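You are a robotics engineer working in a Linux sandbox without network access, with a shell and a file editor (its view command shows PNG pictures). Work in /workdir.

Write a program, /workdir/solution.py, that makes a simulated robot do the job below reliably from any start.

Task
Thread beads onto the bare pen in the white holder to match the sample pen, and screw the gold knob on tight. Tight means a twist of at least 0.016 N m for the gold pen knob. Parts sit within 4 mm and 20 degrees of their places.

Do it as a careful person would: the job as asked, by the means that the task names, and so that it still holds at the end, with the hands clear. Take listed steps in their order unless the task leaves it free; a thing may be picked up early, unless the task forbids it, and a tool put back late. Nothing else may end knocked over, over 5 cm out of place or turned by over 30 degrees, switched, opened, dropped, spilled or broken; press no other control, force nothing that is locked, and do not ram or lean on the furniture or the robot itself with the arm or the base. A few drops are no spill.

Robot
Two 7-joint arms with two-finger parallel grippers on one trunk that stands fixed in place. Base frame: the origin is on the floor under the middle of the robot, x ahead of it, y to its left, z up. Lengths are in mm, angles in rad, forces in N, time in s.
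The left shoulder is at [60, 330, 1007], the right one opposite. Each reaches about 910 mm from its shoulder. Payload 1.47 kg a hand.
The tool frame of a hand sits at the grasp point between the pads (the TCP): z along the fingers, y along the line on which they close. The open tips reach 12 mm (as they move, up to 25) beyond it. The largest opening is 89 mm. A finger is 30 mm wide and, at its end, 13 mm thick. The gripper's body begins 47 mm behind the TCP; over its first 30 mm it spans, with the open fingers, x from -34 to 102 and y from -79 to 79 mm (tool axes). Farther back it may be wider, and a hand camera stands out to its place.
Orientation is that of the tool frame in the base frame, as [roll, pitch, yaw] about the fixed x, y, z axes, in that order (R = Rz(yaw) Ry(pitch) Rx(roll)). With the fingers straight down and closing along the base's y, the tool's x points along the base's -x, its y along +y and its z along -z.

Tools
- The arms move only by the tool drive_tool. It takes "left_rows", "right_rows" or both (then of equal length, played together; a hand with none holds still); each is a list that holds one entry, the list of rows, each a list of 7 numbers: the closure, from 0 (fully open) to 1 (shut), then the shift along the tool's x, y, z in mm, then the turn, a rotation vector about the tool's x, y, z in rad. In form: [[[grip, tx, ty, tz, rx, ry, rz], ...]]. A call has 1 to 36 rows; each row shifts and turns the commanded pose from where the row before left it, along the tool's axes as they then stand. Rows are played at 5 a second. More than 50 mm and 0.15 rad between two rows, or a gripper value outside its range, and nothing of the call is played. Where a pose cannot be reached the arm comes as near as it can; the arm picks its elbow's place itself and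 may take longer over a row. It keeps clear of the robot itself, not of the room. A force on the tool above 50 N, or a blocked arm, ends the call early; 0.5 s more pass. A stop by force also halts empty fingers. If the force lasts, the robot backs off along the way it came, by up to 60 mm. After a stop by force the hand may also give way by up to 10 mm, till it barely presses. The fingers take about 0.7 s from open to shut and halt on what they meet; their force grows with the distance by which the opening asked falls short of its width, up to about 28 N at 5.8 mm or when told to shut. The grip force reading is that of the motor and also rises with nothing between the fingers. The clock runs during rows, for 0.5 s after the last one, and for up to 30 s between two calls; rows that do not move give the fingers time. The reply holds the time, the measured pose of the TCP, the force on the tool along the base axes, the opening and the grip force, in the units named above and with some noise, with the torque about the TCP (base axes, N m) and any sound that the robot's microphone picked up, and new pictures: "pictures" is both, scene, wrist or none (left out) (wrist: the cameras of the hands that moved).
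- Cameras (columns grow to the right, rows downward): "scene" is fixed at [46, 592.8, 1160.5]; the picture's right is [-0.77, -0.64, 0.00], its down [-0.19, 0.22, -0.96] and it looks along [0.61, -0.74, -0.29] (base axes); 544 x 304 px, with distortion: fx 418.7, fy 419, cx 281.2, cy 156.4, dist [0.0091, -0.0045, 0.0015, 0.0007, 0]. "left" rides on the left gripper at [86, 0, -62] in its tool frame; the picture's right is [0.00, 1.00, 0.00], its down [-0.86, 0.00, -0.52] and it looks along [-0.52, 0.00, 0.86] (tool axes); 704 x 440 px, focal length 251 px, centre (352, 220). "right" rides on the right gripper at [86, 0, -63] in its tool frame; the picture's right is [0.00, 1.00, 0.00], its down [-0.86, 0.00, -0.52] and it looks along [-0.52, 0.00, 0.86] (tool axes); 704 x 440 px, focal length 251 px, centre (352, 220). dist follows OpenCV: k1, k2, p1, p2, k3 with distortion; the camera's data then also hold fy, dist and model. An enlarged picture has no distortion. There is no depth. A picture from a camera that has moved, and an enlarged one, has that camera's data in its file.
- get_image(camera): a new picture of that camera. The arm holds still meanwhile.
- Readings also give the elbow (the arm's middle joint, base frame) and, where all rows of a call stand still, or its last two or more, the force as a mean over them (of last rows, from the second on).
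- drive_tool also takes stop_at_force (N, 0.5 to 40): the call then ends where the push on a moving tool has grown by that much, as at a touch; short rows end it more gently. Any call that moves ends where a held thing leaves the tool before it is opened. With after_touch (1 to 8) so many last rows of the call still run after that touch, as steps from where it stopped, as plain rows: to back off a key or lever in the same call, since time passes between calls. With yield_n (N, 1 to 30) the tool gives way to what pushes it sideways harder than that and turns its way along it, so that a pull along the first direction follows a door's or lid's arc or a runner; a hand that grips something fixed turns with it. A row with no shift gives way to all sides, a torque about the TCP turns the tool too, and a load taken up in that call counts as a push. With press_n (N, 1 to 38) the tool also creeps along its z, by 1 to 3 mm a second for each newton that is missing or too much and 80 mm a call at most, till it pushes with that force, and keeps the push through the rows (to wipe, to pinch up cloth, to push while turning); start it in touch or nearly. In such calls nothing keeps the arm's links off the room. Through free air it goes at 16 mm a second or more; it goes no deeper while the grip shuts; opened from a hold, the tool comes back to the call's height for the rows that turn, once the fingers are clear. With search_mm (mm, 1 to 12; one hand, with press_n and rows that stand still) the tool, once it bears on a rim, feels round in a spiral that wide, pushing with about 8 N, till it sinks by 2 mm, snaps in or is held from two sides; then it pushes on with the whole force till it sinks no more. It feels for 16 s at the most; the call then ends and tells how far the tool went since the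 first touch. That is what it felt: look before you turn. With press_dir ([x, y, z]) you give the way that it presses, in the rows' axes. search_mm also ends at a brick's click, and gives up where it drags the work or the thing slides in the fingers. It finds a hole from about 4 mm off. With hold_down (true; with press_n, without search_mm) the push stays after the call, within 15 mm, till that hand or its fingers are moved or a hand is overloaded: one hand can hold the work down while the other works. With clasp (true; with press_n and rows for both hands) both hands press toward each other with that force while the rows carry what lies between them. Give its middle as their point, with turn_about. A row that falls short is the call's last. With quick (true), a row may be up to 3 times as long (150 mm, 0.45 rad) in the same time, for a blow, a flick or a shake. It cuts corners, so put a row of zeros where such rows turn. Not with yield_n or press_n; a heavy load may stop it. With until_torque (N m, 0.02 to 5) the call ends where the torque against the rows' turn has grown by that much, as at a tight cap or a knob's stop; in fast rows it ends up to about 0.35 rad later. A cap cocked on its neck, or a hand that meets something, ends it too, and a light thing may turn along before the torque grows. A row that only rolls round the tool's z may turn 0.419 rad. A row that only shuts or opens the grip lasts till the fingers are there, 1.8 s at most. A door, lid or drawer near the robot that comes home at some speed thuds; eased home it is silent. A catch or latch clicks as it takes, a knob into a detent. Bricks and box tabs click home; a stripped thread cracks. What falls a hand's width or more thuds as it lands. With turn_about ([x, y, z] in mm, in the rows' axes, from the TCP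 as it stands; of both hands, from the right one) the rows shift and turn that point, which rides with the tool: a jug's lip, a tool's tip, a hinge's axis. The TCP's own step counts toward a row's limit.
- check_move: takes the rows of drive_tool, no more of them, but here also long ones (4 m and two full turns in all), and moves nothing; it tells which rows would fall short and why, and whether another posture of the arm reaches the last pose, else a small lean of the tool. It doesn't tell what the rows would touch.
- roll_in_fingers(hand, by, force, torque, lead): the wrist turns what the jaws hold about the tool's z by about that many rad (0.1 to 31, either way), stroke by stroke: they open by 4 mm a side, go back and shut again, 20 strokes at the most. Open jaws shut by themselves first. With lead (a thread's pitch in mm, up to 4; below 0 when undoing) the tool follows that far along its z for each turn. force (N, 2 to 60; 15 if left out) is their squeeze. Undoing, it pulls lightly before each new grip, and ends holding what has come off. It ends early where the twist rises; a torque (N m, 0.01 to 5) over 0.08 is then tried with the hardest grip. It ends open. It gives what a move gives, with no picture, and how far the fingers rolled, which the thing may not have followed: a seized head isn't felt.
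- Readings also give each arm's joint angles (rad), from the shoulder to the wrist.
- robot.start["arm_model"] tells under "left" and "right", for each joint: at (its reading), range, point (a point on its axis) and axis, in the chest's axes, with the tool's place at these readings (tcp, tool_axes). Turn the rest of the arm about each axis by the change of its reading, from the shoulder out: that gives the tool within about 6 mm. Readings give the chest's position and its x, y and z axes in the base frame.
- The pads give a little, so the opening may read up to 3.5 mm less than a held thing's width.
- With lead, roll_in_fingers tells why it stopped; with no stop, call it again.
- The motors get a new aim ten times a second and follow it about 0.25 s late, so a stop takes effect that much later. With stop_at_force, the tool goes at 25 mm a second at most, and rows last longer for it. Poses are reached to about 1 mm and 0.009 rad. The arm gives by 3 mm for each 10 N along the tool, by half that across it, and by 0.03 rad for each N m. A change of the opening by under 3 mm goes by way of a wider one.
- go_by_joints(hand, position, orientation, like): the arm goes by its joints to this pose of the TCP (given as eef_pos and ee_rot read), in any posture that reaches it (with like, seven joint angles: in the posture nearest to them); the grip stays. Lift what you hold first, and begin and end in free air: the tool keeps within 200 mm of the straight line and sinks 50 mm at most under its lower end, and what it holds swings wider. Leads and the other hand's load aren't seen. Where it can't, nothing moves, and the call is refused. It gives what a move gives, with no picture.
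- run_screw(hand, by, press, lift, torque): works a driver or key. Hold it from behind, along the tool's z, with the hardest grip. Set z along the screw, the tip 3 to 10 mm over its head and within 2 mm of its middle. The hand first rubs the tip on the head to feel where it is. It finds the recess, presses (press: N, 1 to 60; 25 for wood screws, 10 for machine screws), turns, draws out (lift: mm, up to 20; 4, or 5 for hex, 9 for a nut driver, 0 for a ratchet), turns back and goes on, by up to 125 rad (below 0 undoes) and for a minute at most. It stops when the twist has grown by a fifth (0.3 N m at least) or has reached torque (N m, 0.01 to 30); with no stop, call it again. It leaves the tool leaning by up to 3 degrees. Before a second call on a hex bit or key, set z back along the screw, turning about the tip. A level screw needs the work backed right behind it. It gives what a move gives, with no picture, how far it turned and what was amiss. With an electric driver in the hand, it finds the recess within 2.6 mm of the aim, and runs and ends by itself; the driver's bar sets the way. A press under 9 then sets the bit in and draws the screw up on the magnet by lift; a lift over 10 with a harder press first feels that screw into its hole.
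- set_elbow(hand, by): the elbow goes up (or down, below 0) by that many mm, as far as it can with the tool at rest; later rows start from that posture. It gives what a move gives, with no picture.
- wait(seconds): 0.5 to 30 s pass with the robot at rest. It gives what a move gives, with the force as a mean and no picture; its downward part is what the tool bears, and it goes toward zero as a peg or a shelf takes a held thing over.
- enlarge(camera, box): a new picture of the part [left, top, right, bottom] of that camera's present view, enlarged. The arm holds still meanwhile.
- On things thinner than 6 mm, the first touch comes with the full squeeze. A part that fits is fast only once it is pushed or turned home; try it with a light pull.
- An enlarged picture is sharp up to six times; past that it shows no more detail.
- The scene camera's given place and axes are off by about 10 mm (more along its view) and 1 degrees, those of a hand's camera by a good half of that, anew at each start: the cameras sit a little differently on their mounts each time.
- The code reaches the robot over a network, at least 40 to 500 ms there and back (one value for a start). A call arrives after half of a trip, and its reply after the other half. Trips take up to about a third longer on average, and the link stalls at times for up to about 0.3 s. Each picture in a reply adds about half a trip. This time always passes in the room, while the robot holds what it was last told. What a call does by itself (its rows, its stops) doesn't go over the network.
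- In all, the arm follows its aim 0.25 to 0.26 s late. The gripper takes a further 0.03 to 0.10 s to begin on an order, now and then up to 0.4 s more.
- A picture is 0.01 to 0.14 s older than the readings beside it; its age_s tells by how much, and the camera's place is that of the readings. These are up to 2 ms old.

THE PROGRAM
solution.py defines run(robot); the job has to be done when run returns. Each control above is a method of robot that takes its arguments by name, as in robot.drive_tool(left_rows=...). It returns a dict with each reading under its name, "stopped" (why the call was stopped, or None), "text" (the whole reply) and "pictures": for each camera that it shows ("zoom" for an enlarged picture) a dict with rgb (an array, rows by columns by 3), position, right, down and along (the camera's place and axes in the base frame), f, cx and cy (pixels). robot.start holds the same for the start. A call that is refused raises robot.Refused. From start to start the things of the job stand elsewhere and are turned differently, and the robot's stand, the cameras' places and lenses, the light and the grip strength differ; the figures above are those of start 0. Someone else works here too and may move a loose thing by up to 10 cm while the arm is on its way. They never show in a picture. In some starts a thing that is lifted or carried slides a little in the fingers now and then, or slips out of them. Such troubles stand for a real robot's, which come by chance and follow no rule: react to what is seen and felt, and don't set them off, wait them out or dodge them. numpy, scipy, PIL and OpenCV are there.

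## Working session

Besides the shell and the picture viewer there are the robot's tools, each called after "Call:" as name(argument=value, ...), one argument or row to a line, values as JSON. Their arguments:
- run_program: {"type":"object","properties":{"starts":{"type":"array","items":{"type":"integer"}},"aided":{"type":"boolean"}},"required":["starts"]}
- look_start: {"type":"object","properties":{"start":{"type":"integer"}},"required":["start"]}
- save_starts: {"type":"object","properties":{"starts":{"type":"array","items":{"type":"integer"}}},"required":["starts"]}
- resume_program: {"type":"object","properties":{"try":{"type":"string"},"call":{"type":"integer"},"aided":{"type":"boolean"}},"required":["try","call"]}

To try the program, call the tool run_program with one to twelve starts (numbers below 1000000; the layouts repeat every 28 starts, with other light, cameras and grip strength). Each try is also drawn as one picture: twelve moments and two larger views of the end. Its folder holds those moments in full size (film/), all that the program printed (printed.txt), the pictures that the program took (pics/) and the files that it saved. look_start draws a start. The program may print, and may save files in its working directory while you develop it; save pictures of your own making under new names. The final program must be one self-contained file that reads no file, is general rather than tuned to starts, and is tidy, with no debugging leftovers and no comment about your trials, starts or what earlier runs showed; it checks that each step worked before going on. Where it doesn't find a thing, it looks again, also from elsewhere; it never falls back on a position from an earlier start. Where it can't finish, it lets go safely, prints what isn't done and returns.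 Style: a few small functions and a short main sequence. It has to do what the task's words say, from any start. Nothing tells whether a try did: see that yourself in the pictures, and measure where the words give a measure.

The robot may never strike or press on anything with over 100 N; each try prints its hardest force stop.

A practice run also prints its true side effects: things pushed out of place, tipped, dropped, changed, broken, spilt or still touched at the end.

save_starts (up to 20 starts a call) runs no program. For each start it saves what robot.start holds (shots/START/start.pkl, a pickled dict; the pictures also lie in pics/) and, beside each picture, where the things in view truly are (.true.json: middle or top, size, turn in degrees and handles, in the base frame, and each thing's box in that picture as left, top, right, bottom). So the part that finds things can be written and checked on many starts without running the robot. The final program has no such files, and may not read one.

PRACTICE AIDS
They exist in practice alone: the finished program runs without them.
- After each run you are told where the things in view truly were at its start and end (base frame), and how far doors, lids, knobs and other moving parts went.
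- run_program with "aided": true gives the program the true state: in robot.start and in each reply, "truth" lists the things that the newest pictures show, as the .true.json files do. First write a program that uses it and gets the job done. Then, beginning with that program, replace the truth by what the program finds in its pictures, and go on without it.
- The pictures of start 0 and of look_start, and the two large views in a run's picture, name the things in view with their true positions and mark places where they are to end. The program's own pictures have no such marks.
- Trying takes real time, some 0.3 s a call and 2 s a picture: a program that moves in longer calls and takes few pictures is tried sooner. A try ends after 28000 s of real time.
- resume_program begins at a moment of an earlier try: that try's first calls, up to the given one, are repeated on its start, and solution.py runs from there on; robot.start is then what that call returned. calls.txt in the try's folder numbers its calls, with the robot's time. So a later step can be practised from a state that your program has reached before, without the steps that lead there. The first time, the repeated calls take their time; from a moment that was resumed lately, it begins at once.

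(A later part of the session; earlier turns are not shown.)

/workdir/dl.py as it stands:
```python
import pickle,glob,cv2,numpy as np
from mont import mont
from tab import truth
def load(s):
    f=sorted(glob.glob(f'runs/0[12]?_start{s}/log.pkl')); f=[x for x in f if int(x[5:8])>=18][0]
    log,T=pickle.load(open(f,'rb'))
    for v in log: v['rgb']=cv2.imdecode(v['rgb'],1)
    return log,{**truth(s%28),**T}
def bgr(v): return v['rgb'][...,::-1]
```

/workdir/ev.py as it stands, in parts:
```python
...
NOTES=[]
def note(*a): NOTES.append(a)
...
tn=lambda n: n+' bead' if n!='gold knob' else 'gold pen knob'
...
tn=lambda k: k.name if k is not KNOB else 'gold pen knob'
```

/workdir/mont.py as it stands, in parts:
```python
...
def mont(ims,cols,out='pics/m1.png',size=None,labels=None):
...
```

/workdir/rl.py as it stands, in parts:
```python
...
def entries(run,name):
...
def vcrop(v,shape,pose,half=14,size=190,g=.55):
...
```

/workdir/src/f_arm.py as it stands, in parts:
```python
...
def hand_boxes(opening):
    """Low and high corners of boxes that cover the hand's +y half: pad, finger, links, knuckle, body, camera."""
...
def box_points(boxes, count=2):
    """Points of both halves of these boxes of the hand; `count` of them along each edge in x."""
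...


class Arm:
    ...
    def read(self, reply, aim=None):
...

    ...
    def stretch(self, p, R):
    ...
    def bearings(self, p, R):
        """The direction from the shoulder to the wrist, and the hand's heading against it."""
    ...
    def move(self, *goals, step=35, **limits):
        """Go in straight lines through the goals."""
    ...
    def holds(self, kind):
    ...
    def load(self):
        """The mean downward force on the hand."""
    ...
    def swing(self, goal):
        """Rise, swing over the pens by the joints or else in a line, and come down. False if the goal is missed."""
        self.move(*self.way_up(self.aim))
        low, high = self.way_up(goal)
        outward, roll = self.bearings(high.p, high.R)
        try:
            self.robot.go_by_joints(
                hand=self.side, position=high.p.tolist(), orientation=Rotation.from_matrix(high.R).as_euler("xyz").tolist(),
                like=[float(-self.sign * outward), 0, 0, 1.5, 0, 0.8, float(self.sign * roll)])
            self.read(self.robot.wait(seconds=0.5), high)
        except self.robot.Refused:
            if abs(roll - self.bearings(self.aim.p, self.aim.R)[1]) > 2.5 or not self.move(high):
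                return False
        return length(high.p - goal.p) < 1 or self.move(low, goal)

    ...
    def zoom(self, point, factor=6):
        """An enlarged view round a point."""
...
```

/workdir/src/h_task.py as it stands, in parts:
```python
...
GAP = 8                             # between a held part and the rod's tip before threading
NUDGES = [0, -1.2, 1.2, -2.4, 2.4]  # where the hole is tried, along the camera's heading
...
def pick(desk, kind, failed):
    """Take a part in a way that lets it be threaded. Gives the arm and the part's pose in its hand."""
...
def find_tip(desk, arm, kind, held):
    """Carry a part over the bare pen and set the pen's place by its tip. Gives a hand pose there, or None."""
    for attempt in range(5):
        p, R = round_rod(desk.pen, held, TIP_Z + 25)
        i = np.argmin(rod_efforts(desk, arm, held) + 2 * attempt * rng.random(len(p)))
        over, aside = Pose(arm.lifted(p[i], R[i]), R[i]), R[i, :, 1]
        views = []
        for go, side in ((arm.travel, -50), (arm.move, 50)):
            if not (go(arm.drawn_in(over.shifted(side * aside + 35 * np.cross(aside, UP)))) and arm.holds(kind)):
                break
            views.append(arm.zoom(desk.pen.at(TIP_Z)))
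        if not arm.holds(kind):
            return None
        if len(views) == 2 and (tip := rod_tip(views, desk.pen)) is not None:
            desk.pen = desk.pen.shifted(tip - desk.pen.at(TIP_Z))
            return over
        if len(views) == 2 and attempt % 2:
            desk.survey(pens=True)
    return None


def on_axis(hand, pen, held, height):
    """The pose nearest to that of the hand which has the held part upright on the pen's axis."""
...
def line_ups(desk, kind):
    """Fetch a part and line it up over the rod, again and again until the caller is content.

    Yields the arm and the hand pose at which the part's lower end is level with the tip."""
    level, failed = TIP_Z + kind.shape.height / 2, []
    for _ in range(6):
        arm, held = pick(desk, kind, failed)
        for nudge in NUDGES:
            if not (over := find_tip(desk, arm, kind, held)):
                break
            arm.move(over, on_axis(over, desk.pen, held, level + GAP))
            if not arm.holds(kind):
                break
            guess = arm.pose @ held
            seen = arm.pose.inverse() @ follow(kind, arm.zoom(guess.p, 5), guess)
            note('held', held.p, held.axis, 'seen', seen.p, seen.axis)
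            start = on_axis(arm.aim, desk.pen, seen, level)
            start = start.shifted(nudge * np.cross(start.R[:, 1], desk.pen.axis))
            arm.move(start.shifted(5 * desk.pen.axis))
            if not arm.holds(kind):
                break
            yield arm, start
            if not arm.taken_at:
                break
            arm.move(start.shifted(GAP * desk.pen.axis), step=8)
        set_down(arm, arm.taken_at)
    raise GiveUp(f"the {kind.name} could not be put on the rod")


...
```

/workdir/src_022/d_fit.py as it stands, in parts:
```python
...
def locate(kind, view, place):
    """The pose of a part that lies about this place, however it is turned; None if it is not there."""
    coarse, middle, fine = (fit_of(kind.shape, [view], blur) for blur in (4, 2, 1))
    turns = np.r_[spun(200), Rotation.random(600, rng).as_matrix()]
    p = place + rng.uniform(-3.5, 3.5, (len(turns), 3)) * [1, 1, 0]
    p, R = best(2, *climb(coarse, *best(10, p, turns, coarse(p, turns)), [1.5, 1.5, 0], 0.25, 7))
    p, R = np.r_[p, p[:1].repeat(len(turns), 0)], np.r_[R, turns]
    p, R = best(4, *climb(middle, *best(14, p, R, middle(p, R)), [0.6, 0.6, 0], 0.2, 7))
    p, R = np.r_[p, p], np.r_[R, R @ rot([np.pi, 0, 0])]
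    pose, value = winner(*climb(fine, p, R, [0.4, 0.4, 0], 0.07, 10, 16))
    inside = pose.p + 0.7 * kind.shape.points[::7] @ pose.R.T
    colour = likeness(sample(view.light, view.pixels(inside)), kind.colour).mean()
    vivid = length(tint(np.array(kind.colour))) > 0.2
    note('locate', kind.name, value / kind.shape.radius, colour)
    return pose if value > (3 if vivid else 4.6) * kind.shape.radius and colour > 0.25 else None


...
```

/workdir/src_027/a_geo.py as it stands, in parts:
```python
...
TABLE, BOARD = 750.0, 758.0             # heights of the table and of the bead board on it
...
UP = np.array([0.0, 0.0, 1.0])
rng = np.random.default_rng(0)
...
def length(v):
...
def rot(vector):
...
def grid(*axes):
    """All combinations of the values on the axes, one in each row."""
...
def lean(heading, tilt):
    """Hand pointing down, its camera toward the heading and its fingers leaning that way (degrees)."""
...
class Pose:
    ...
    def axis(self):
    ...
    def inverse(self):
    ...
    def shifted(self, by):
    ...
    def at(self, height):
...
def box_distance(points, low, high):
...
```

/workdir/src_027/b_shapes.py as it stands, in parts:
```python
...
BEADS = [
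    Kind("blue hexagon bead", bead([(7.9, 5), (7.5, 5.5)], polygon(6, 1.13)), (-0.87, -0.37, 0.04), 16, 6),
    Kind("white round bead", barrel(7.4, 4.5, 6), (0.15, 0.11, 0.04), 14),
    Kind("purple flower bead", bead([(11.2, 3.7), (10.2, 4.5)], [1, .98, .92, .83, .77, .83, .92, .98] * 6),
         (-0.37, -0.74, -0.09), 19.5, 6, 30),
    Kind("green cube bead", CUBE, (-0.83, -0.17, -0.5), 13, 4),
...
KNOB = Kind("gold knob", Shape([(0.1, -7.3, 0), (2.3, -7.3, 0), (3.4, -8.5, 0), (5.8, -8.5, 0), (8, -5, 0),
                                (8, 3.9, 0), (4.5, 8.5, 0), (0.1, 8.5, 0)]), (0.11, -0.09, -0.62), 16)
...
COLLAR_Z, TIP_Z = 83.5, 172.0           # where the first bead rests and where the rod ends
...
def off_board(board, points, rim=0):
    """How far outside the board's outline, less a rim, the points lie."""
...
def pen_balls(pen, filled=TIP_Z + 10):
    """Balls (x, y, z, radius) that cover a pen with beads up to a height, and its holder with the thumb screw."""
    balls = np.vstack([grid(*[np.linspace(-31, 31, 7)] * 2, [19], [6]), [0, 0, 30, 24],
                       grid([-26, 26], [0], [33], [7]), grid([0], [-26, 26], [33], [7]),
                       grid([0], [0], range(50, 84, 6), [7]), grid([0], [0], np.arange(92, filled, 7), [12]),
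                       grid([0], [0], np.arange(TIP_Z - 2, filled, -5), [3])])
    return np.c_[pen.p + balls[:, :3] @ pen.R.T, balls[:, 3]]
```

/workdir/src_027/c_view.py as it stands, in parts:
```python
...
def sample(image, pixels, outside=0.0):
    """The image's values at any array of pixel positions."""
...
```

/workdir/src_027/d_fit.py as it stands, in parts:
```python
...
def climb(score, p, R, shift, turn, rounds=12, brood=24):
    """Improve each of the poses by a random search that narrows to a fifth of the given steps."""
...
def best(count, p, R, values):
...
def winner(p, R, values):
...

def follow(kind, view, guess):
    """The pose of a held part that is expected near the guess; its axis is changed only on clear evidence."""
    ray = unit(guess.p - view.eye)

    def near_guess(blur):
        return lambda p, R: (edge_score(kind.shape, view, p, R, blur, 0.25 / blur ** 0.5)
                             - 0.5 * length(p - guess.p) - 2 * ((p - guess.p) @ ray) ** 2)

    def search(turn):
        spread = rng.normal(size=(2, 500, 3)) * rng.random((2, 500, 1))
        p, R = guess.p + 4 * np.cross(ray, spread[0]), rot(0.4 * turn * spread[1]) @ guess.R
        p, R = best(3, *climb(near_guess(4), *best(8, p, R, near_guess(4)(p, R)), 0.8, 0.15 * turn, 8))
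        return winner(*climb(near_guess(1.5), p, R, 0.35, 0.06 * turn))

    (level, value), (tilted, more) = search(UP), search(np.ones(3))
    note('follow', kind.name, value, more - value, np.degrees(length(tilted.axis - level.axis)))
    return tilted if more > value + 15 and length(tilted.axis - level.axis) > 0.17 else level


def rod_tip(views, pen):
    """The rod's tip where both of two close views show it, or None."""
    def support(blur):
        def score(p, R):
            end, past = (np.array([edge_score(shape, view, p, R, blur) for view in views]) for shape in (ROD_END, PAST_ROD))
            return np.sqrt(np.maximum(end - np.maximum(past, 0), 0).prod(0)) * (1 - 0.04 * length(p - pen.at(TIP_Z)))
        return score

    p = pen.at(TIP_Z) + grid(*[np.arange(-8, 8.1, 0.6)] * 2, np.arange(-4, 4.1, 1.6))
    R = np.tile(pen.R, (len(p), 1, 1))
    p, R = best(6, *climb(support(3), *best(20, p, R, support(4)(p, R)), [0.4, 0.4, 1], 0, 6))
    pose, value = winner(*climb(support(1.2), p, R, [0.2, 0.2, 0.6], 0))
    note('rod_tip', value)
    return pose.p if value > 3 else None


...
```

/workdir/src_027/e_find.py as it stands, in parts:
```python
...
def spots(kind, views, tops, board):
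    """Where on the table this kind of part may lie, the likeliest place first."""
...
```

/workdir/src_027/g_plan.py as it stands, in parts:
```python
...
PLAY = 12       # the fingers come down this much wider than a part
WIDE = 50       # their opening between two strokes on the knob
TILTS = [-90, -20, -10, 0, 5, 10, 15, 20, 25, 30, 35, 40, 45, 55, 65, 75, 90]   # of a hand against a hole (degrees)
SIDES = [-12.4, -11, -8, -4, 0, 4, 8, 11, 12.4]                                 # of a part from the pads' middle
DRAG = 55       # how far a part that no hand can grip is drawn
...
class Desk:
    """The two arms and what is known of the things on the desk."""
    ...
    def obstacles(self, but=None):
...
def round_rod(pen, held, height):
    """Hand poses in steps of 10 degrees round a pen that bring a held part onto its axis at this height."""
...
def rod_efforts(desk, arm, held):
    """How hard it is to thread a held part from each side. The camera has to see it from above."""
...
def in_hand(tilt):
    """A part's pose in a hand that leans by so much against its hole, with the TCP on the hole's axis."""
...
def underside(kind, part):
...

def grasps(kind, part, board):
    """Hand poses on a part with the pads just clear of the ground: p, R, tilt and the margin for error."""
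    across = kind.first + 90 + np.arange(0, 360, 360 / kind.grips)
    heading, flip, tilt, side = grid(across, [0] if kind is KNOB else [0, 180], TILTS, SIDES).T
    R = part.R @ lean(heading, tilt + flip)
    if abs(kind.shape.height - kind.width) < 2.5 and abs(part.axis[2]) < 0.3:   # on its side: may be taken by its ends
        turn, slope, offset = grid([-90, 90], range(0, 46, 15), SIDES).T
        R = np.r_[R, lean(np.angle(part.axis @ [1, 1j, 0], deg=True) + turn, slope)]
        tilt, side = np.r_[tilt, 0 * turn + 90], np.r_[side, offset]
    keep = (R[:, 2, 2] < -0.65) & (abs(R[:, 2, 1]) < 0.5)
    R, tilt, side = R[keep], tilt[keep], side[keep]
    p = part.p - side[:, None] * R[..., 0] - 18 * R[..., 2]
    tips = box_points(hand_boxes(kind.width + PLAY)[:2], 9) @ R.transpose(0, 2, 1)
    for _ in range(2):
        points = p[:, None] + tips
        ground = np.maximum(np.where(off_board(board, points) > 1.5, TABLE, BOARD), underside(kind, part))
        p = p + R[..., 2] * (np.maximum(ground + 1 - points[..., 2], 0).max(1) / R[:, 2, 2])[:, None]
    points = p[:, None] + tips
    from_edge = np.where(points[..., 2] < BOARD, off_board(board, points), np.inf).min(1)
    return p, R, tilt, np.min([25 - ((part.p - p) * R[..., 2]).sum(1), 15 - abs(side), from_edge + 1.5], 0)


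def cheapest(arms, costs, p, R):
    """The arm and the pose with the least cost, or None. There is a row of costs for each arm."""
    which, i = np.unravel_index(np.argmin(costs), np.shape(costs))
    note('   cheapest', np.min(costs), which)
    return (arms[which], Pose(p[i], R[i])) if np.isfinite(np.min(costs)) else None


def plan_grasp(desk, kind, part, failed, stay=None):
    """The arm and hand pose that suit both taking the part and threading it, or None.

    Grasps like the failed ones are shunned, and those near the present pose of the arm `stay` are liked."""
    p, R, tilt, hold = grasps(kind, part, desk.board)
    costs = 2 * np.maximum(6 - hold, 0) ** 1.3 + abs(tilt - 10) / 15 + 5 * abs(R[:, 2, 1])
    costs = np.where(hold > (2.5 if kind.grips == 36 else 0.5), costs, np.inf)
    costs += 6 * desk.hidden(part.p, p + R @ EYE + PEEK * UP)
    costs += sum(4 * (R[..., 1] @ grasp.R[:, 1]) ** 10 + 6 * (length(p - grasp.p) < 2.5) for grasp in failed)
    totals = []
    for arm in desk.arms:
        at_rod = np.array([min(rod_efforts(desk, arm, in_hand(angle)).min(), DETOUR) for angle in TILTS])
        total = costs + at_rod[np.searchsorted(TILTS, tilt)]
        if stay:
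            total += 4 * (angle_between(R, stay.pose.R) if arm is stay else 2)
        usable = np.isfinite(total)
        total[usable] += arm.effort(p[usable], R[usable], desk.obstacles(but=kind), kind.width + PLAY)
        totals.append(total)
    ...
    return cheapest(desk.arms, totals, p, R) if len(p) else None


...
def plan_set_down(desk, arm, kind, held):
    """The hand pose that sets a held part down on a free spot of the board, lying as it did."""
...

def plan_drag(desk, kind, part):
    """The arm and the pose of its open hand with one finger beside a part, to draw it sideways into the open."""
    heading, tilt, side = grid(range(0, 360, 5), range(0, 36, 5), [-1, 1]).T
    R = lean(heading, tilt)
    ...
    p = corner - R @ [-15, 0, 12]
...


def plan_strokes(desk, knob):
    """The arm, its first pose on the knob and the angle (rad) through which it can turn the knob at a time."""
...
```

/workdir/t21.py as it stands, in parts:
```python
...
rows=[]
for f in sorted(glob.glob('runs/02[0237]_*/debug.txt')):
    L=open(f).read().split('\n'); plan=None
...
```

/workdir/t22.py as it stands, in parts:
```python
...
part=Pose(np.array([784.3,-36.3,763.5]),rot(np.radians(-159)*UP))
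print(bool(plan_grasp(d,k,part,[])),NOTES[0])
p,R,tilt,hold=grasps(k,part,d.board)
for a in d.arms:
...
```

```bash
cd /workdir && python - <<'E'
f='src/g_plan.py'; s=open(f).read()
old=s[s.index('def grasps('):s.index('def cheapest(')]
new='''def grasps(kind, part, board):
    """Hand poses on a part with the pads just clear of the ground.

    Gives p, R, the tilt against the hole, the margin for error and whether the pads close on corners."""
    across = kind.first + 90 + np.arange(0, 360, 30 if kind.grips == 6 else 360 / kind.grips)
    heading, flip, tilt, side = grid(across, [0] if kind is KNOB else [0, 180], TILTS, SIDES).T
    R = part.R @ lean(heading, tilt + flip)
    if abs(kind.shape.height - kind.width) < 2.5 and abs(part.axis[2]) < 0.3:   # on its side: may be taken by its ends
        turn, slope, offset = grid([-90, 90], range(0, 46, 15), SIDES).T
        R = np.r_[R, lean(np.angle(part.axis @ [1, 1j, 0], deg=True) + turn, slope)]
        tilt, side = np.r_[tilt, 0 * turn + 90], np.r_[side, offset]
    keep = (R[:, 2, 2] < -0.65) & (abs(R[:, 2, 1]) < 0.5)
    R, tilt, side = R[keep], tilt[keep], side[keep]
    p = part.p - side[:, None] * R[..., 0] - 18 * R[..., 2]
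    tips = box_points(hand_boxes(kind.width + PLAY)[:2], 9) @ R.transpose(0, 2, 1)
    for _ in range(2):
        points = p[:, None] + tips
        ground = np.maximum(np.where(off_board(board, points) > 1.5, TABLE, BOARD), underside(kind, part))
        p = p + R[..., 2] * (np.maximum(ground + 1 - points[..., 2], 0).max(1) / R[:, 2, 2])[:, None]
    points = p[:, None] + tips
    from_edge = np.where(points[..., 2] < BOARD, off_board(board, points), np.inf).min(1)
    hold = np.min([25 - ((part.p - p) * R[..., 2]).sum(1), 15 - abs(side), from_edge + 1.5], 0)
    return p, R, tilt, hold, np.ptp(kind.shape.points @ part.R.T @ R[..., 1].T, axis=0) > kind.width + 1.5


'''
s=s.replace(old,new)
s=s.replace('''    p, R, tilt, hold = grasps(kind, part, desk.board)
    costs = 2 * np.maximum(6 - hold, 0) ** 1.3 + abs(tilt - 10) / 15 + 5 * abs(R[:, 2, 1])
    costs = np.where(hold > (2.5 if kind.grips == 36 else 0.5), costs, np.inf)''','''    p, R, tilt, hold, corners = grasps(kind, part, desk.board)
    costs = 2 * np.maximum(6 - hold, 0) ** 1.3 + abs(tilt - 10) / 15 + 5 * abs(R[:, 2, 1]) + 7 * corners
    costs = np.where(hold > np.where(corners | (kind.grips == 36), 2.5, 0.5), costs, np.inf)''')
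open(f,'w').write(s)
E
sed -i 's/p,R,tilt,hold=grasps/p,R,tilt,hold,_=grasps/' t22.py; python t22.py | head -12; python - <<'E'
from ev import *
for k in BEADS+[KNOB]:
    across = k.first + 90 + np.arange(0, 360, 30 if k.grips == 6 else 360 / k.grips)
    R=lean(across,0*across); print(k.name,k.width,np.ptp(k.shape.points@R[...,1].T,axis=0)[:4])
E
```

```text
False ('plan', 'blue hexagon bead', np.int64(0), 'cost', np.float64(inf), 'tilt', np.float64(-20.0), 'hold', np.float64(-5.00864197699897), 'held', array([-12.4 ,   0.  ,  30.01]), 'roll', np.float64(-0.6502845709673317))
left tilt 45.0 hold 2.5 stretch [623. 630.] room -0.62 roll -0.88 [ 0.25 -0.66 -0.71]
left tilt 35.0 hold 0.8 stretch [639. 655.] room -0.81 roll -0.86 [ 0.21 -0.54 -0.82]
left tilt 45.0 hold 2.6 stretch [624. 631.] room -0.94 roll -0.88 [ 0.25 -0.66 -0.71]
left tilt 45.0 hold 2.5 stretch [586. 587.] room -0.99 roll -0.25 [ 0.55 -0.44 -0.71]
left tilt 45.0 hold 2.6 stretch [588. 589.] room -0.99 roll -0.25 [ 0.55 -0.44 -0.71]
left tilt 30.0 hold 1.3 stretch [622. 638.] room -0.99 roll -0.24 [ 0.39 -0.31 -0.87]
left tilt 35.0 hold 0.8 stretch [606. 618.] room -0.99 roll -0.25 [ 0.45 -0.36 -0.82]
left tilt 25.0 hold 1.9 stretch [639. 660.] room -0.99 roll -0.24 [ 0.33 -0.27 -0.91]
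right tilt 45.0 hold 2.5 stretch [639. 651.] room -0.99 roll -1.27 [ 0.55 -0.44 -0.71]
right tilt 45.0 hold 2.6 stretch [640. 651.] room -0.99 roll -1.27 [ 0.55 -0.44 -0.71]
right tilt 35.0 hold 0.8 stretch [647. 667.] room -0.99 roll -1.23 [ 0.45 -0.36 -0.82]
blue hexagon bead 16 [15.8  17.85 15.8  17.85]
white round bead 14 [14.8 14.8 14.8 14.8]
purple flower bead 19.5 [20.28 22.4  20.28 22.4 ]
green cube bead 13 [12.8 12.8 12.8 12.8]
red barrel bead 14 [14.6 14.6 14.6 14.6]
yellow star bead 20.5 [21.11 21.11 21.11 21.11]
pink round bead 16 [16.8 16.8 16.8 16.8]
black round bead 16 [16.8 16.8 16.8 16.8]
orange cube bead 13 [12.8 12.8 12.8 12.8]
gold knob 16 [16. 16. 16. 16.]
```

```bash
cd /workdir && cat >> t22.py <<'E'
balls=d.obstacles(but=k); a=d.arms[0]
hd=np.degrees(np.angle(R[:,:2,1]@[1j,-1])).round()
for h in (-9,-39,-69):
  for t in (25,35,45):
    c=np.nonzero((abs(hd-h)<2)&(tilt==t))[0]; i=c[hold[c].argmax()]
    local=(balls[:,:3]-p[i])@R[i]; local[:,1]=abs(local[:,1])
    G=np.array([box_distance(local,*b)-balls[:,3] for b in hand_boxes(k.width+PLAY)])
    print(h,t,a.stretch(p[i],R[i]).round(),[(j,round(G[j].min(),1),balls[G[j].argmin()].round().tolist()) for j in range(len(G)) if G[j].min()<5])
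E
python t22.py | tail -9
```

```text
-9 25 644.0 [(0, np.float64(-0.0), [793.0, -64.0, 777.0, 6.0]), (1, np.float64(-6.0), [793.0, -64.0, 777.0, 6.0]), (2, np.float64(-5.1), [762.0, -95.0, 788.0, 24.0]), (3, np.float64(-7.0), [762.0, -95.0, 832.0, 7.0]), (4, np.float64(-0.5), [762.0, -95.0, 850.0, 12.0]), (5, np.float64(-0.5), [762.0, -95.0, 885.0, 12.0])]
-9 35 613.0 [(0, np.float64(-0.0), [793.0, -64.0, 777.0, 6.0]), (1, np.float64(-6.0), [793.0, -64.0, 777.0, 6.0]), (2, np.float64(-4.8), [762.0, -95.0, 788.0, 24.0]), (3, np.float64(2.8), [762.0, -95.0, 826.0, 7.0]), (4, np.float64(-0.5), [762.0, -95.0, 850.0, 12.0]), (5, np.float64(-3.0), [649.0, -44.0, 928.0, 3.0])]
-9 45 592.0 [(0, np.float64(-0.0), [793.0, -64.0, 777.0, 6.0]), (1, np.float64(-5.4), [783.0, -64.0, 777.0, 6.0]), (2, np.float64(-4.8), [762.0, -95.0, 788.0, 24.0]), (4, np.float64(4.4), [762.0, -95.0, 850.0, 12.0]), (5, np.float64(-3.0), [649.0, -44.0, 928.0, 3.0]), (6, np.float64(4.8), [649.0, -44.0, 832.0, 7.0])]
-39 25 642.0 [(0, np.float64(-4.4), [793.0, -64.0, 777.0, 6.0]), (1, np.float64(-4.6), [783.0, -64.0, 777.0, 6.0]), (2, np.float64(3.4), [762.0, -95.0, 788.0, 24.0])]
-39 35 610.0 [(0, np.float64(-4.4), [793.0, -64.0, 777.0, 6.0]), (1, np.float64(-3.9), [772.0, -64.0, 777.0, 6.0])]
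-39 45 588.0 [(0, np.float64(-3.4), [783.0, -64.0, 777.0, 6.0]), (1, np.float64(-3.9), [772.0, -64.0, 777.0, 6.0])]
-69 25 666.0 [(0, np.float64(-4.9), [772.0, -64.0, 777.0, 6.0]), (1, np.float64(-1.3), [762.0, -64.0, 777.0, 6.0])]
-69 35 641.0 [(0, np.float64(-4.9), [772.0, -64.0, 777.0, 6.0]), (1, np.float64(-0.4), [762.0, -64.0, 777.0, 6.0])]
-69 45 624.0 [(0, np.float64(-3.8), [772.0, -64.0, 777.0, 6.0]), (1, np.float64(0.7), [762.0, -64.0, 777.0, 6.0])]
```

```bash
cd /workdir && python - <<'E'
f='src/g_plan.py'; s=open(f).read()
s=s.replace("keep = (R[:, 2, 2] < -0.65)","keep = (R[:, 2, 2] < -0.55)")
s=s.replace("TILTS = [-90, -20, -10, 0, 5, 10, 15, 20, 25, 30, 35, 40, 45, 55, 65, 75, 90]   # of a hand against a hole (degrees)\nSIDES = [-12.4, -11, -8, -4, 0, 4, 8, 11, 12.4]                                 # of a part from the pads' middle",
"TILTS = [-90, -20, -10, *range(0, 56, 5), 65, 75, 90]   # of a hand against a hole (degrees)\nSIDES = [-12.4, -11, -8, -4, 0, 4, 8, 11, 12.4]         # of a part from the pads' middle")
open(f,'w').write(s)
f='src/b_shapes.py'; s=open(f).read()
s=s.replace("balls = np.vstack([grid(*[np.linspace(-31, 31, 7)] * 2, [19], [6]), [0, 0, 30, 24],","rim = np.linspace(-31, 31, 11)\n    balls = np.vstack([grid(rim, [-31, 31], [19.4], [4]), grid([-31, 31], rim, [19.4], [4]), [0, 0, 30, 24],")
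open(f,'w').write(s)
E
sed -i 's/for t in (25,35,45)/for t in (45,50,55)/' t22.py; python t22.py | sed -n '1p;18,$p' | sed 's/np.float64//g'
```

```text
True ('plan', 'blue hexagon bead', np.int64(0), 'cost', (17.569279618112525), 'tilt', (55.0), 'hold', (2.308261019079925), 'held', array([-11.  ,  -0.  ,  22.69]), 'roll', (-0.8994398562063071))
-9 45 592.0 [(0, (2.0), [793.0, -64.0, 777.0, 4.0]), (1, (-4.0), [787.0, -64.0, 777.0, 4.0]), (2, (-4.8), [762.0, -95.0, 788.0, 24.0]), (4, (4.4), [762.0, -95.0, 850.0, 12.0]), (5, (-3.0), [649.0, -44.0, 928.0, 3.0]), (6, (4.8), [649.0, -44.0, 832.0, 7.0])]
-9 50 584.0 [(0, (2.0), [793.0, -64.0, 777.0, 4.0]), (1, (-4.0), [787.0, -64.0, 777.0, 4.0]), (2, (-4.5), [762.0, -95.0, 788.0, 24.0]), (5, (-4.5), [649.0, -44.0, 838.0, 7.0]), (6, (0.7), [649.0, -44.0, 788.0, 24.0])]
-9 55 578.0 [(0, (2.0), [793.0, -64.0, 777.0, 4.0]), (1, (-4.0), [787.0, -64.0, 777.0, 4.0]), (2, (-4.0), [762.0, -95.0, 788.0, 24.0]), (5, (-7.0), [649.0, -44.0, 826.0, 7.0]), (6, (-7.7), [649.0, -44.0, 788.0, 24.0])]
-39 45 588.0 [(0, (-3.9), [787.0, -64.0, 777.0, 4.0]), (1, (-3.2), [774.0, -64.0, 777.0, 4.0])]
-39 50 580.0 [(0, (-2.0), [787.0, -64.0, 777.0, 4.0]), (1, (-3.0), [774.0, -64.0, 777.0, 4.0])]
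-39 55 575.0 [(0, (-0.2), [787.0, -64.0, 777.0, 4.0]), (1, (-2.0), [774.0, -64.0, 777.0, 4.0])]
-69 45 624.0 [(0, (-1.8), [774.0, -64.0, 777.0, 4.0]), (1, (2.6), [762.0, -64.0, 777.0, 4.0])]
-69 50 617.0 [(0, (0.3), [774.0, -64.0, 777.0, 4.0]), (1, (4.0), [762.0, -64.0, 777.0, 4.0])]
-69 55 612.0 [(0, (2.2), [774.0, -64.0, 777.0, 4.0])]
```

```bash
cd /workdir && cat > t23.py <<'E'
from ev import *
class A(Arm):
    def __init__(s,side):
        s.side,s.sign=side,1 if side=='left' else -1; s.shoulder=np.array([60,330*s.sign,1007])
L=pickle.load(open('cache/layouts.pkl','rb'))
def rel(s,n):
    b=L[s]['cream bead board']; return ((np.array(L[s][n]['centre'])-b['centre'])@rot(np.radians(b['yaw']+90)*UP))*[1,1,0]
def layout(seed):
    g=np.random.default_rng(seed); d=Desk.__new__(Desk); d.arms=[A('left'),A('right')]; d.threaded=[]
    b=L[g.integers(28)]['cream bead board']; d.board=Pose(np.r_[b['centre'][:2],758.],rot(np.radians(b['yaw']+90)*UP))
    W=lambda v:d.board.p+d.board.R@v
    d.sample=Pose(W([52,-130,0]),d.board.R)
    while 1:
        p=W(rel(g.integers(28),'bare pen stand')+g.uniform(-10,10,3)*[1,1,0])
        if length(p-d.sample.p)>90 and p[0]<820 and off_board(d.board,p,12)==0: break
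    d.pen=Pose(p,rot(g.uniform(0,6.3)*UP)); parts={}; d.spots={BEADS[7]:W([-59,103,7])[None],BEADS[8]:W([2,53,6])[None]}
    for k in BEADS[:7]+[KNOB]:
        while 1:
            p=W(rel(g.integers(28),tn(k))+g.uniform(-15,15,3)*[1,1,0])
            if p[0]<800 and p[0]>460 and all(length((p-q[0])[:2])>30 for q in d.spots.values()) and all(length((p-q.p)[:2])>59 for q in(d.pen,d.sample)) and not 0<off_board(d.board,p,3)<3+k.shape.radius: break
        p[2]=(TABLE if off_board(d.board,p)>0 else BOARD)+k.shape.height/2; d.spots[k]=p[None]; parts[k]=Pose(p,rot(g.uniform(0,6.3)*UP))
    return d,parts
if __name__=='__main__':
  for seed in range(int(sys.argv[1]),int(sys.argv[2]),2):
    d,parts=layout(seed); o=[]; t=time.time()
    for k,part in parts.items():
        near=min(length((part.p-q.p)[:2]) for q in(d.pen,d.sample))
        if near<130 or part.p[0]>740:
            P=plan_grasp(d,k,part,[]); n=NOTES[-2]
            info=f"{k.name[:2]}{part.p[:2].round()} pen{(part.p-d.pen.p)[:2].round()} sam{(part.p-d.sample.p)[:2].round()}"
            if P is None:
                D=plan_drag(d,k,part)
                if D is None: o.append('FAIL '+info)
                else:
                    w=D[1].R[:,1]*np.sign((D[1].p-part.p)@D[1].R[:,1]); o.append(('drag ' if plan_grasp(d,k,part.shifted(50*w),[]) else 'DRAGFAIL ')+info)
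            elif not np.isfinite(rod_efforts(d,P[0],in_hand(n[6])).min()):
                P[0].taken_at=P[1]; h=P[1].inverse()@part; o.append('relay ' if plan_set_down(d,P[0],k,h) else 'RELAYFAIL ')
        d.spots.pop(k); d.threaded.append(k)
    try: plan_strokes(d,Pose(d.pen.at(TIP_Z+7),d.pen.R))
    except GiveUp: o.append('STROKEFAIL')
    print(seed,d.pen.p[:2].round(),' | '.join(o),'%.0fs'%(time.time()-t),flush=True)
E
(timeout 550 python t23.py 0 200 > o0.txt &) ; timeout 550 python t23.py 1 200 > o1.txt; sleep 5; cat o0.txt o1.txt | wc -l; grep -h -e FAIL o0.txt o1.txt; grep -h -o -e drag -e relay o0.txt o1.txt | sort | uniq -c
```

```text
198
62 [706. -82.] FAIL wh[768. -53.] pen[62. 30.] sam[ 56. 142.] 1s
67 [703.  15.] FAIL go[765.   9.] pen[63. -7.] sam[  3. 104.] 1s
83 [721. -83.] FAIL re[ 799. -108.] pen[ 78. -24.] sam[15. 90.] 1s
123 [738. -34.] FAIL bl[754. -95.] pen[ 17. -61.] sam[34. 54.] 1s
151 [ 741. -102.] FAIL re[795. -76.] pen[55. 26.] sam[ 12. 122.] 1s
171 [715. -34.] FAIL bl[782. -29.] pen[67.  5.] sam[ 20. 116.] 1s
      4 drag
```

```bash
cd /workdir && cat > t24.py <<'E'
from t23 import *
import ev
src=open('src/g_plan.py').read(); fn=src[src.index('def plan_drag'):src.index('def plan_strokes')]
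for tilts,drag in (('range(0, 36, 5)',55),('range(0, 56, 5)',55),('range(0, 56, 5)',30)):
    exec(fn.replace('range(0, 36, 5)',tilts),ev.__dict__); ev.DRAG=drag
    for seed,i in ((62,1),(67,7),(83,4),(123,0),(151,4),(171,0)):
        d,parts=layout(seed); ks=list(parts)
        for k in ks[:i]: d.spots.pop(k); d.threaded.append(k)
        k=ks[i]; part=parts[k]; D=ev.plan_drag(d,k,part); r=''
        if D:
            w=D[1].R[:,1]*np.sign((D[1].p-part.p)@D[1].R[:,1]); r=(D[0].side,D[1].axis,w,NOTES[-1][1],bool(plan_grasp(d,k,part.shifted((drag-5)*w),[])))
        print(tilts,drag,seed,r)
E
python t24.py
```

```text
range(0, 36, 5) 55 62 
range(0, 36, 5) 55 67 
range(0, 36, 5) 55 83 
range(0, 36, 5) 55 123 
range(0, 36, 5) 55 151 
range(0, 36, 5) 55 171 
range(0, 56, 5) 55 62 
range(0, 56, 5) 55 67 
range(0, 56, 5) 55 83 
range(0, 56, 5) 55 123 
range(0, 56, 5) 55 151 
range(0, 56, 5) 55 171 
range(0, 56, 5) 30 62 
range(0, 56, 5) 30 67 
range(0, 56, 5) 30 83 
range(0, 56, 5) 30 123 
range(0, 56, 5) 30 151 
range(0, 56, 5) 30 171 
```

```bash
cd /workdir && cat > z18.py <<'E'
from rl import *
import ev
src=open('src/d_fit.py').read(); fn=src[src.index('def follow'):src.index('def rod_tip')]
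fn=fn[:fn.index('    return tilted if')]+'    return level,tilted,value,more\n'
exec(fn,ev.__dict__)
ims=[];L=[];rows=[]
for run in sorted(glob.glob('runs/02[237]_*')+glob.glob('runs/031_*')):
    lines=[l for l in open(run+'/debug.txt') if re.search(r'follow [a-z]',l)] if 0 else None
    import re
    want=[int(m[1]) for l in open(run+'/debug.txt') if (m:=re.search(r'^\[(\d+) .*follow (\w+) .*? (-?[\d.]+) (-?[\d.]+) (-?[\d.]+)$',l)) and float(m[4])>5 and float(m[5])>8]
    if not want: continue
    for (k,v,g),r,t in entries(run,'follow'):
        if v.n in want:
            lv,tl,a,b=ev.follow(k,v,g)
            ims+= [vcrop(v,None,g,15,200),vcrop(v,k.shape,lv,15,200),vcrop(v,k.shape,tl,15,200)]; L+=[f'{run[5:8]}_{run[14:]}:{v.n}','%.1f'%a,'%.1f %.0f'%(b,np.degrees(length(tl.axis-lv.axis)))]
mont(ims,6,labels=L)
E
python z18.py
```

```text
(no output)
```

View /workdir/pics/m1.png

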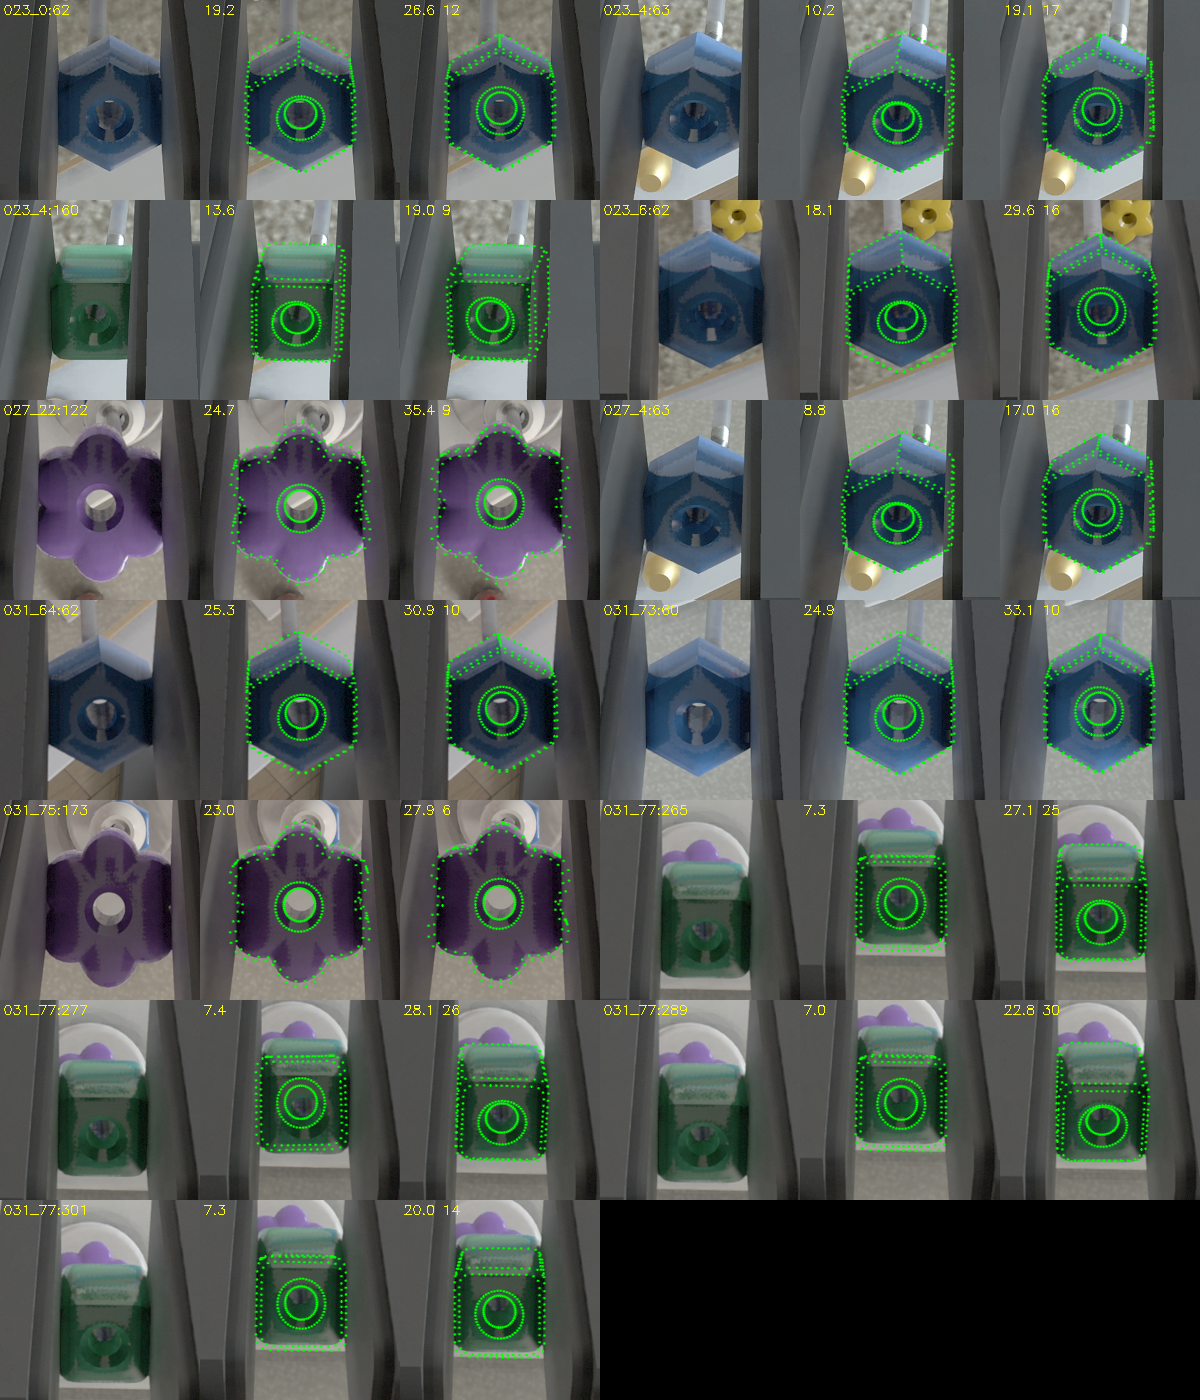

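```bash
cd /workdir && python - <<'E'
import glob,re,numpy as np
rows=[]
for f in sorted(glob.glob('runs/02[237]_*/debug.txt')+glob.glob('runs/031_*/debug.txt')):
    L=open(f).read().split('\n')
    for i,l in enumerate(L):
        m=re.search(r'^\[(\d+).*held \[(.*?)\] \[(.*?)\] seen \[(.*?)\]',l)
        if m:
            a,b=(np.array(m[k].split(),float) for k in (2,4)); nxt=[x for x in L[i+1:i+5] if 'depth' in x]
            rows.append((np.linalg.norm(a-b),f[5:-10],m[1],(b-a).round(1),re.sub(r'.*follow','',L[i-2]),nxt[:1]))
print(len(rows),np.percentile([r[0] for r in rows],[50,90,95]))
for r in sorted(rows,key=lambda r:-r[0])[:16]: print(*r)
E
grep -B4 thud runs/02[237]_*/debug.txt runs/031_*/debug.txt | grep -e thud -e width | cut -c1-140
```

```text
339 [1.02493902 2.140363   2.43020502]
5.474020460319819 031_start77 289 [-3.6  0.3 -4.1]  green cube bead 7.04 11.84 18.45 ['[291 437s] depth 0.29 28.00']
5.379600356903849 031_start77 301 [-3.6  0.6 -3.9]  green cube bead 7.29 11.98 17.90 ['[303 454s] depth 28.42 28.00']
4.179964114678499 031_start73 249 [-2.   2.9 -2.3]  pink round bead 34.81 0.12 1.06 ['[251 439s] depth 18.52 17.50']
3.079967532296405 023_start0 321 [-2.7 -0.1 -1.4]  gold knob 17.71 1.25 1.30 ['[323 535s] knob depth 1.04']
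2.957668000300236 031_start58 221 [-2.5 -0.2 -1.6]  yellow star bead 32.35 5.40 3.30 ['[223 379s] depth 25.17 24.00']
2.855415906658782 027_start15 96 [-0.8  2.4 -1.3]  white round bead 22.53 2.25 2.74 ['[98 168s] depth 26.58 27.00']
2.7562474489784123 027_start20 233 [-1.9 -2.  -0.5]  yellow star bead 23.00 10.49 6.77 ['[235 368s] depth 25.01 24.00']
2.75492286643383 031_start66 124 [1.7 1.1 1.9]  purple flower bead 24.82 0.13 1.72 ['[126 236s] depth 25.04 24.00']
2.7005554984113918 027_start20 266 [-0.8  2.  -1.6]  pink round bead 38.73 -0.16 0.59 ['[268 420s] depth 18.17 17.50']
2.670318333083157 031_start77 265 [-1.8  0.8 -1.8]  green cube bead 7.23 19.92 24.97 []
2.668295335977635 027_start20 188 [-1.4  2.  -1. ]  red barrel bead 27.40 0.32 1.46 ['[190 304s] depth 29.75 28.00']
2.6221746700019812 023_start10 245 [-0.9 -2.4 -0.7]  yellow star bead 54.04 -0.35 1.70 ['[247 397s] depth 24.34 24.00']
2.583195695258105 031_start77 277 [-1.5  0.2 -2.1]  green cube bead 7.40 16.80 19.86 []
2.566339806027253 022_start21 278 [-0.5 -2.5 -0.6]  yellow star bead 7.01 1.15 4.61 ['[280 556s] depth 24.04 24.00']
2.539468448317481 031_start75 62 [-1.2  2.2  0.5]  blue hexagon bead 39.65 -1.12 6.81 ['[64 105s] depth 25.99 26.00']
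2.517002185140092 027_start0 240 [-0.6  2.3 -0.8]  red barrel bead 34.72 -0.10 0.37 ['[242 364s] depth 27.47 28.00']
runs/022_start10/debug.txt-[44 101s]    width left 11 -> 15.70 9.80 [ 0.6 -0.6 -0.5] at [690.1 178.9 787.6]
runs/022_start10/debug.txt:[45 104s]    text ['heard: thud']
runs/022_start10/debug.txt:[94 175s]    text ['heard: thud']
runs/022_start14/debug.txt-[183 300s]    width left 15.50 -> 20.40 10.10 [-0.3 -0.3  3.1] at [524.1  37.1 783.2]
runs/022_start14/debug.txt:[185 305s]    text ['heard: thud']
runs/022_start27/debug.txt:[235 459s]    text ['heard: thud']
runs/023_start0/debug.txt:[428 722s]    text ['heard: thud']
runs/027_start10/debug.txt-[178 261s]    width left 9 -> 13.60 10.20 [-0.1  1.   0.7] at [549.1   5.5 786.3]
runs/027_start10/debug.txt:[179 264s]    text ['heard: thud']
runs/027_start10/debug.txt:[236 342s]    text ['heard: thud']
runs/027_start17/debug.txt-[221 340s]    width right 15.50 -> 20.80 13.80 [-0.2 -0.6 -0.1] at [587.4 -69.4 775.4]
runs/027_start17/debug.txt:[225 347s]    text ['heard: thud']
runs/027_start17/debug.txt:[322 495s]    text ['heard: thud']
runs/027_start21/debug.txt:[148 280s]    text ['heard: thud']
runs/027_start4/debug.txt-[265 389s]    width left 15.50 -> 20.80 14.30 [-0.7  0.4  0.6] at [535.  -13.8 779.1]
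runs/027_start4/debug.txt:[267 393s]    text ['heard: thud']
runs/031_start66/debug.txt-[146 270s]    width left 8 -> 12.70 14.70 [ 0.7 -0.3  0.4] at [658.9 251.2 779.1]
runs/031_start66/debug.txt:[147 272s]    text ['heard: thud']
runs/031_start77/debug.txt-[199 310s]    width left 8 -> 13.40 16.60 [ 0.7  0.2 -0.8] at [709.4 266.7 779.2]
runs/031_start77/debug.txt:[200 313s]    text ['heard: thud']
runs/031_start77/debug.txt:[304 455s]    text ['heard: thud']
```

```bash
cd /workdir && python - <<'E'
f='src/f_arm.py'; s=open(f).read()
s=s.replace('''            if abs(roll - self.bearings(self.aim.p, self.aim.R)[1]) > 2.5 or not self.move(high):
                return False
''','''            if not (self.taken_at and abs(roll - self.bearings(self.aim.p, self.aim.R)[1]) < 2.5 and self.move(high)):
                return False
''')
s=s.replace('"""Rise, swing over the pens by the joints or else in a line, and come down. False if the goal is missed."""','"""Rise, swing over the pens by the joints (or, with a part, in a line) and come down. False if it fails."""')
open(f,'w').write(s)

f='src/d_fit.py'; s=open(f).read()
s=s.replace('''        spread = rng.normal(size=(2, 500, 3)) * rng.random((2, 500, 1))
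        p, R = guess.p + 4 * np.cross(ray, spread[0]), rot(0.4 * turn * spread[1]) @ guess.R
        p, R = best(3, *climb(near_guess(4), *best(8, p, R, near_guess(4)(p, R)), 0.8, 0.15 * turn, 8))
        return winner(*climb(near_guess(1.5), p, R, 0.35, 0.06 * turn))

    (level, value), (tilted, more) = search(UP), search(np.ones(3))
''','''        spread = rng.normal(size=(2, 500, 3)) * rng.random((2, 500, 1))
        p, R = guess.p + 4 * np.cross(ray, spread[0]), guess.R @ rot(0.4 * turn * spread[1])
        if pivots is not None:
            R = rot(rng.uniform(-0.8, 0.8, (500, 1)) * pivots) @ R
        p, R = best(3, *climb(near_guess(4), *best(8, p, R, near_guess(4)(p, R)), 0.8, 0.15 * turn, 8))
        return winner(*climb(near_guess(1.5), p, R, 0.35, 0.06 * turn))

    (level, value), (tilted, more) = search(UP), search(np.ones(3))
''') if 0 else s
open(f,'w').write(s)

f='src/h_task.py'; s=open(f).read()
old=s[s.index('    level, failed = TIP_Z'):s.index('            arm.move(start.shifted(5 * desk.pen.axis))')]
new='''    level, failed = TIP_Z + kind.shape.height / 2, []
    for _ in range(6):
        arm, held = pick(desk, kind, failed)
        nudges = list(NUDGES)
        for _ in range(7):
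            if not (nudges and (over := find_tip(desk, arm, kind, held))):
                break
            arm.move(over, on_axis(over, desk.pen, held, level + GAP))
            if not arm.holds(kind):
                break
            guess = arm.pose @ held
            seen = arm.pose.inverse() @ follow(kind, arm.zoom(guess.p, 5), guess)
            note('held', held.p, held.axis, 'seen', seen.p, seen.axis)
            if seen.axis @ held.axis < 0.99:    # it has turned in the fingers
                held = seen
                continue
            start = on_axis(arm.aim, desk.pen, seen, level)
            start = start.shifted(nudges.pop(0) * np.cross(start.R[:, 1], desk.pen.axis))
'''
s=s.replace(old,new)
s=s.replace('''    for attempt in range(5):
        p, R = round_rod(desk.pen, held, TIP_Z + 25)
        i = np.argmin(rod_efforts(desk, arm, held) + 2 * attempt * rng.random(len(p)))
''','''    for attempt in range(5):
        efforts = rod_efforts(desk, arm, held)
        if not np.isfinite(efforts.min()):
            break
        p, R = round_rod(desk.pen, held, TIP_Z + 25)
        i = np.argmin(efforts + 2 * attempt * rng.random(len(p)))
''')
open(f,'w').write(s)
E
cat > t25.py <<'E'
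from rl import *
import ev,re
src=open('src/d_fit.py').read(); fn=src[src.index('def follow'):src.index('def rod_tip')]
fn=fn[:fn.index('    return tilted if')]+'    return level,tilted,value,more\n'
for name,code in (('old',fn),('wide',fn.replace('(2, 500, 3)','(2, 1500, 3)').replace('(2, 500, 1)','(2, 1500, 1)').replace('best(8,','best(14,').replace('best(3,','best(4,'))):
  exec(code,ev.__dict__)
  for (k,v,g),r,t in entries('runs/031_start77','follow'):
    if v.n>260:
        o=[]; t0=time.time()
        for _ in range(5):
            lv,tl,a,b=ev.follow(k,v,g); o.append('%.0f/%.0f %.0fdeg'%(a,b,np.degrees(length(tl.axis-lv.axis))))
        print(name,v.n,o,'%.1fs'%((time.time()-t0)/5))
E
python t25.py
```

```text
old 265 ['7/24 20deg', '7/27 26deg', '7/27 25deg', '7/25 25deg', '7/27 25deg'] 0.4s
old 277 ['7/24 20deg', '7/24 20deg', '7/24 21deg', '7/28 25deg', '7/28 26deg'] 0.3s
old 289 ['7/19 19deg', '7/23 30deg', '7/18 18deg', '7/19 18deg', '7/23 30deg'] 0.3s
old 301 ['7/21 68deg', '7/19 16deg', '7/23 30deg', '7/20 14deg', '7/20 15deg'] 0.3s
wide 265 ['7/27 25deg', '8/27 25deg', '7/27 25deg', '7/27 25deg', '7/27 25deg'] 0.6s
wide 277 ['7/28 25deg', '7/28 25deg', '7/26 25deg', '7/24 20deg', '7/24 20deg'] 0.6s
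wide 289 ['7/19 18deg', '7/21 26deg', '7/21 26deg', '7/18 18deg', '7/18 18deg'] 0.6s
wide 301 ['7/20 15deg', '7/20 14deg', '7/20 14deg', '7/20 15deg', '7/21 15deg'] 0.6s
```

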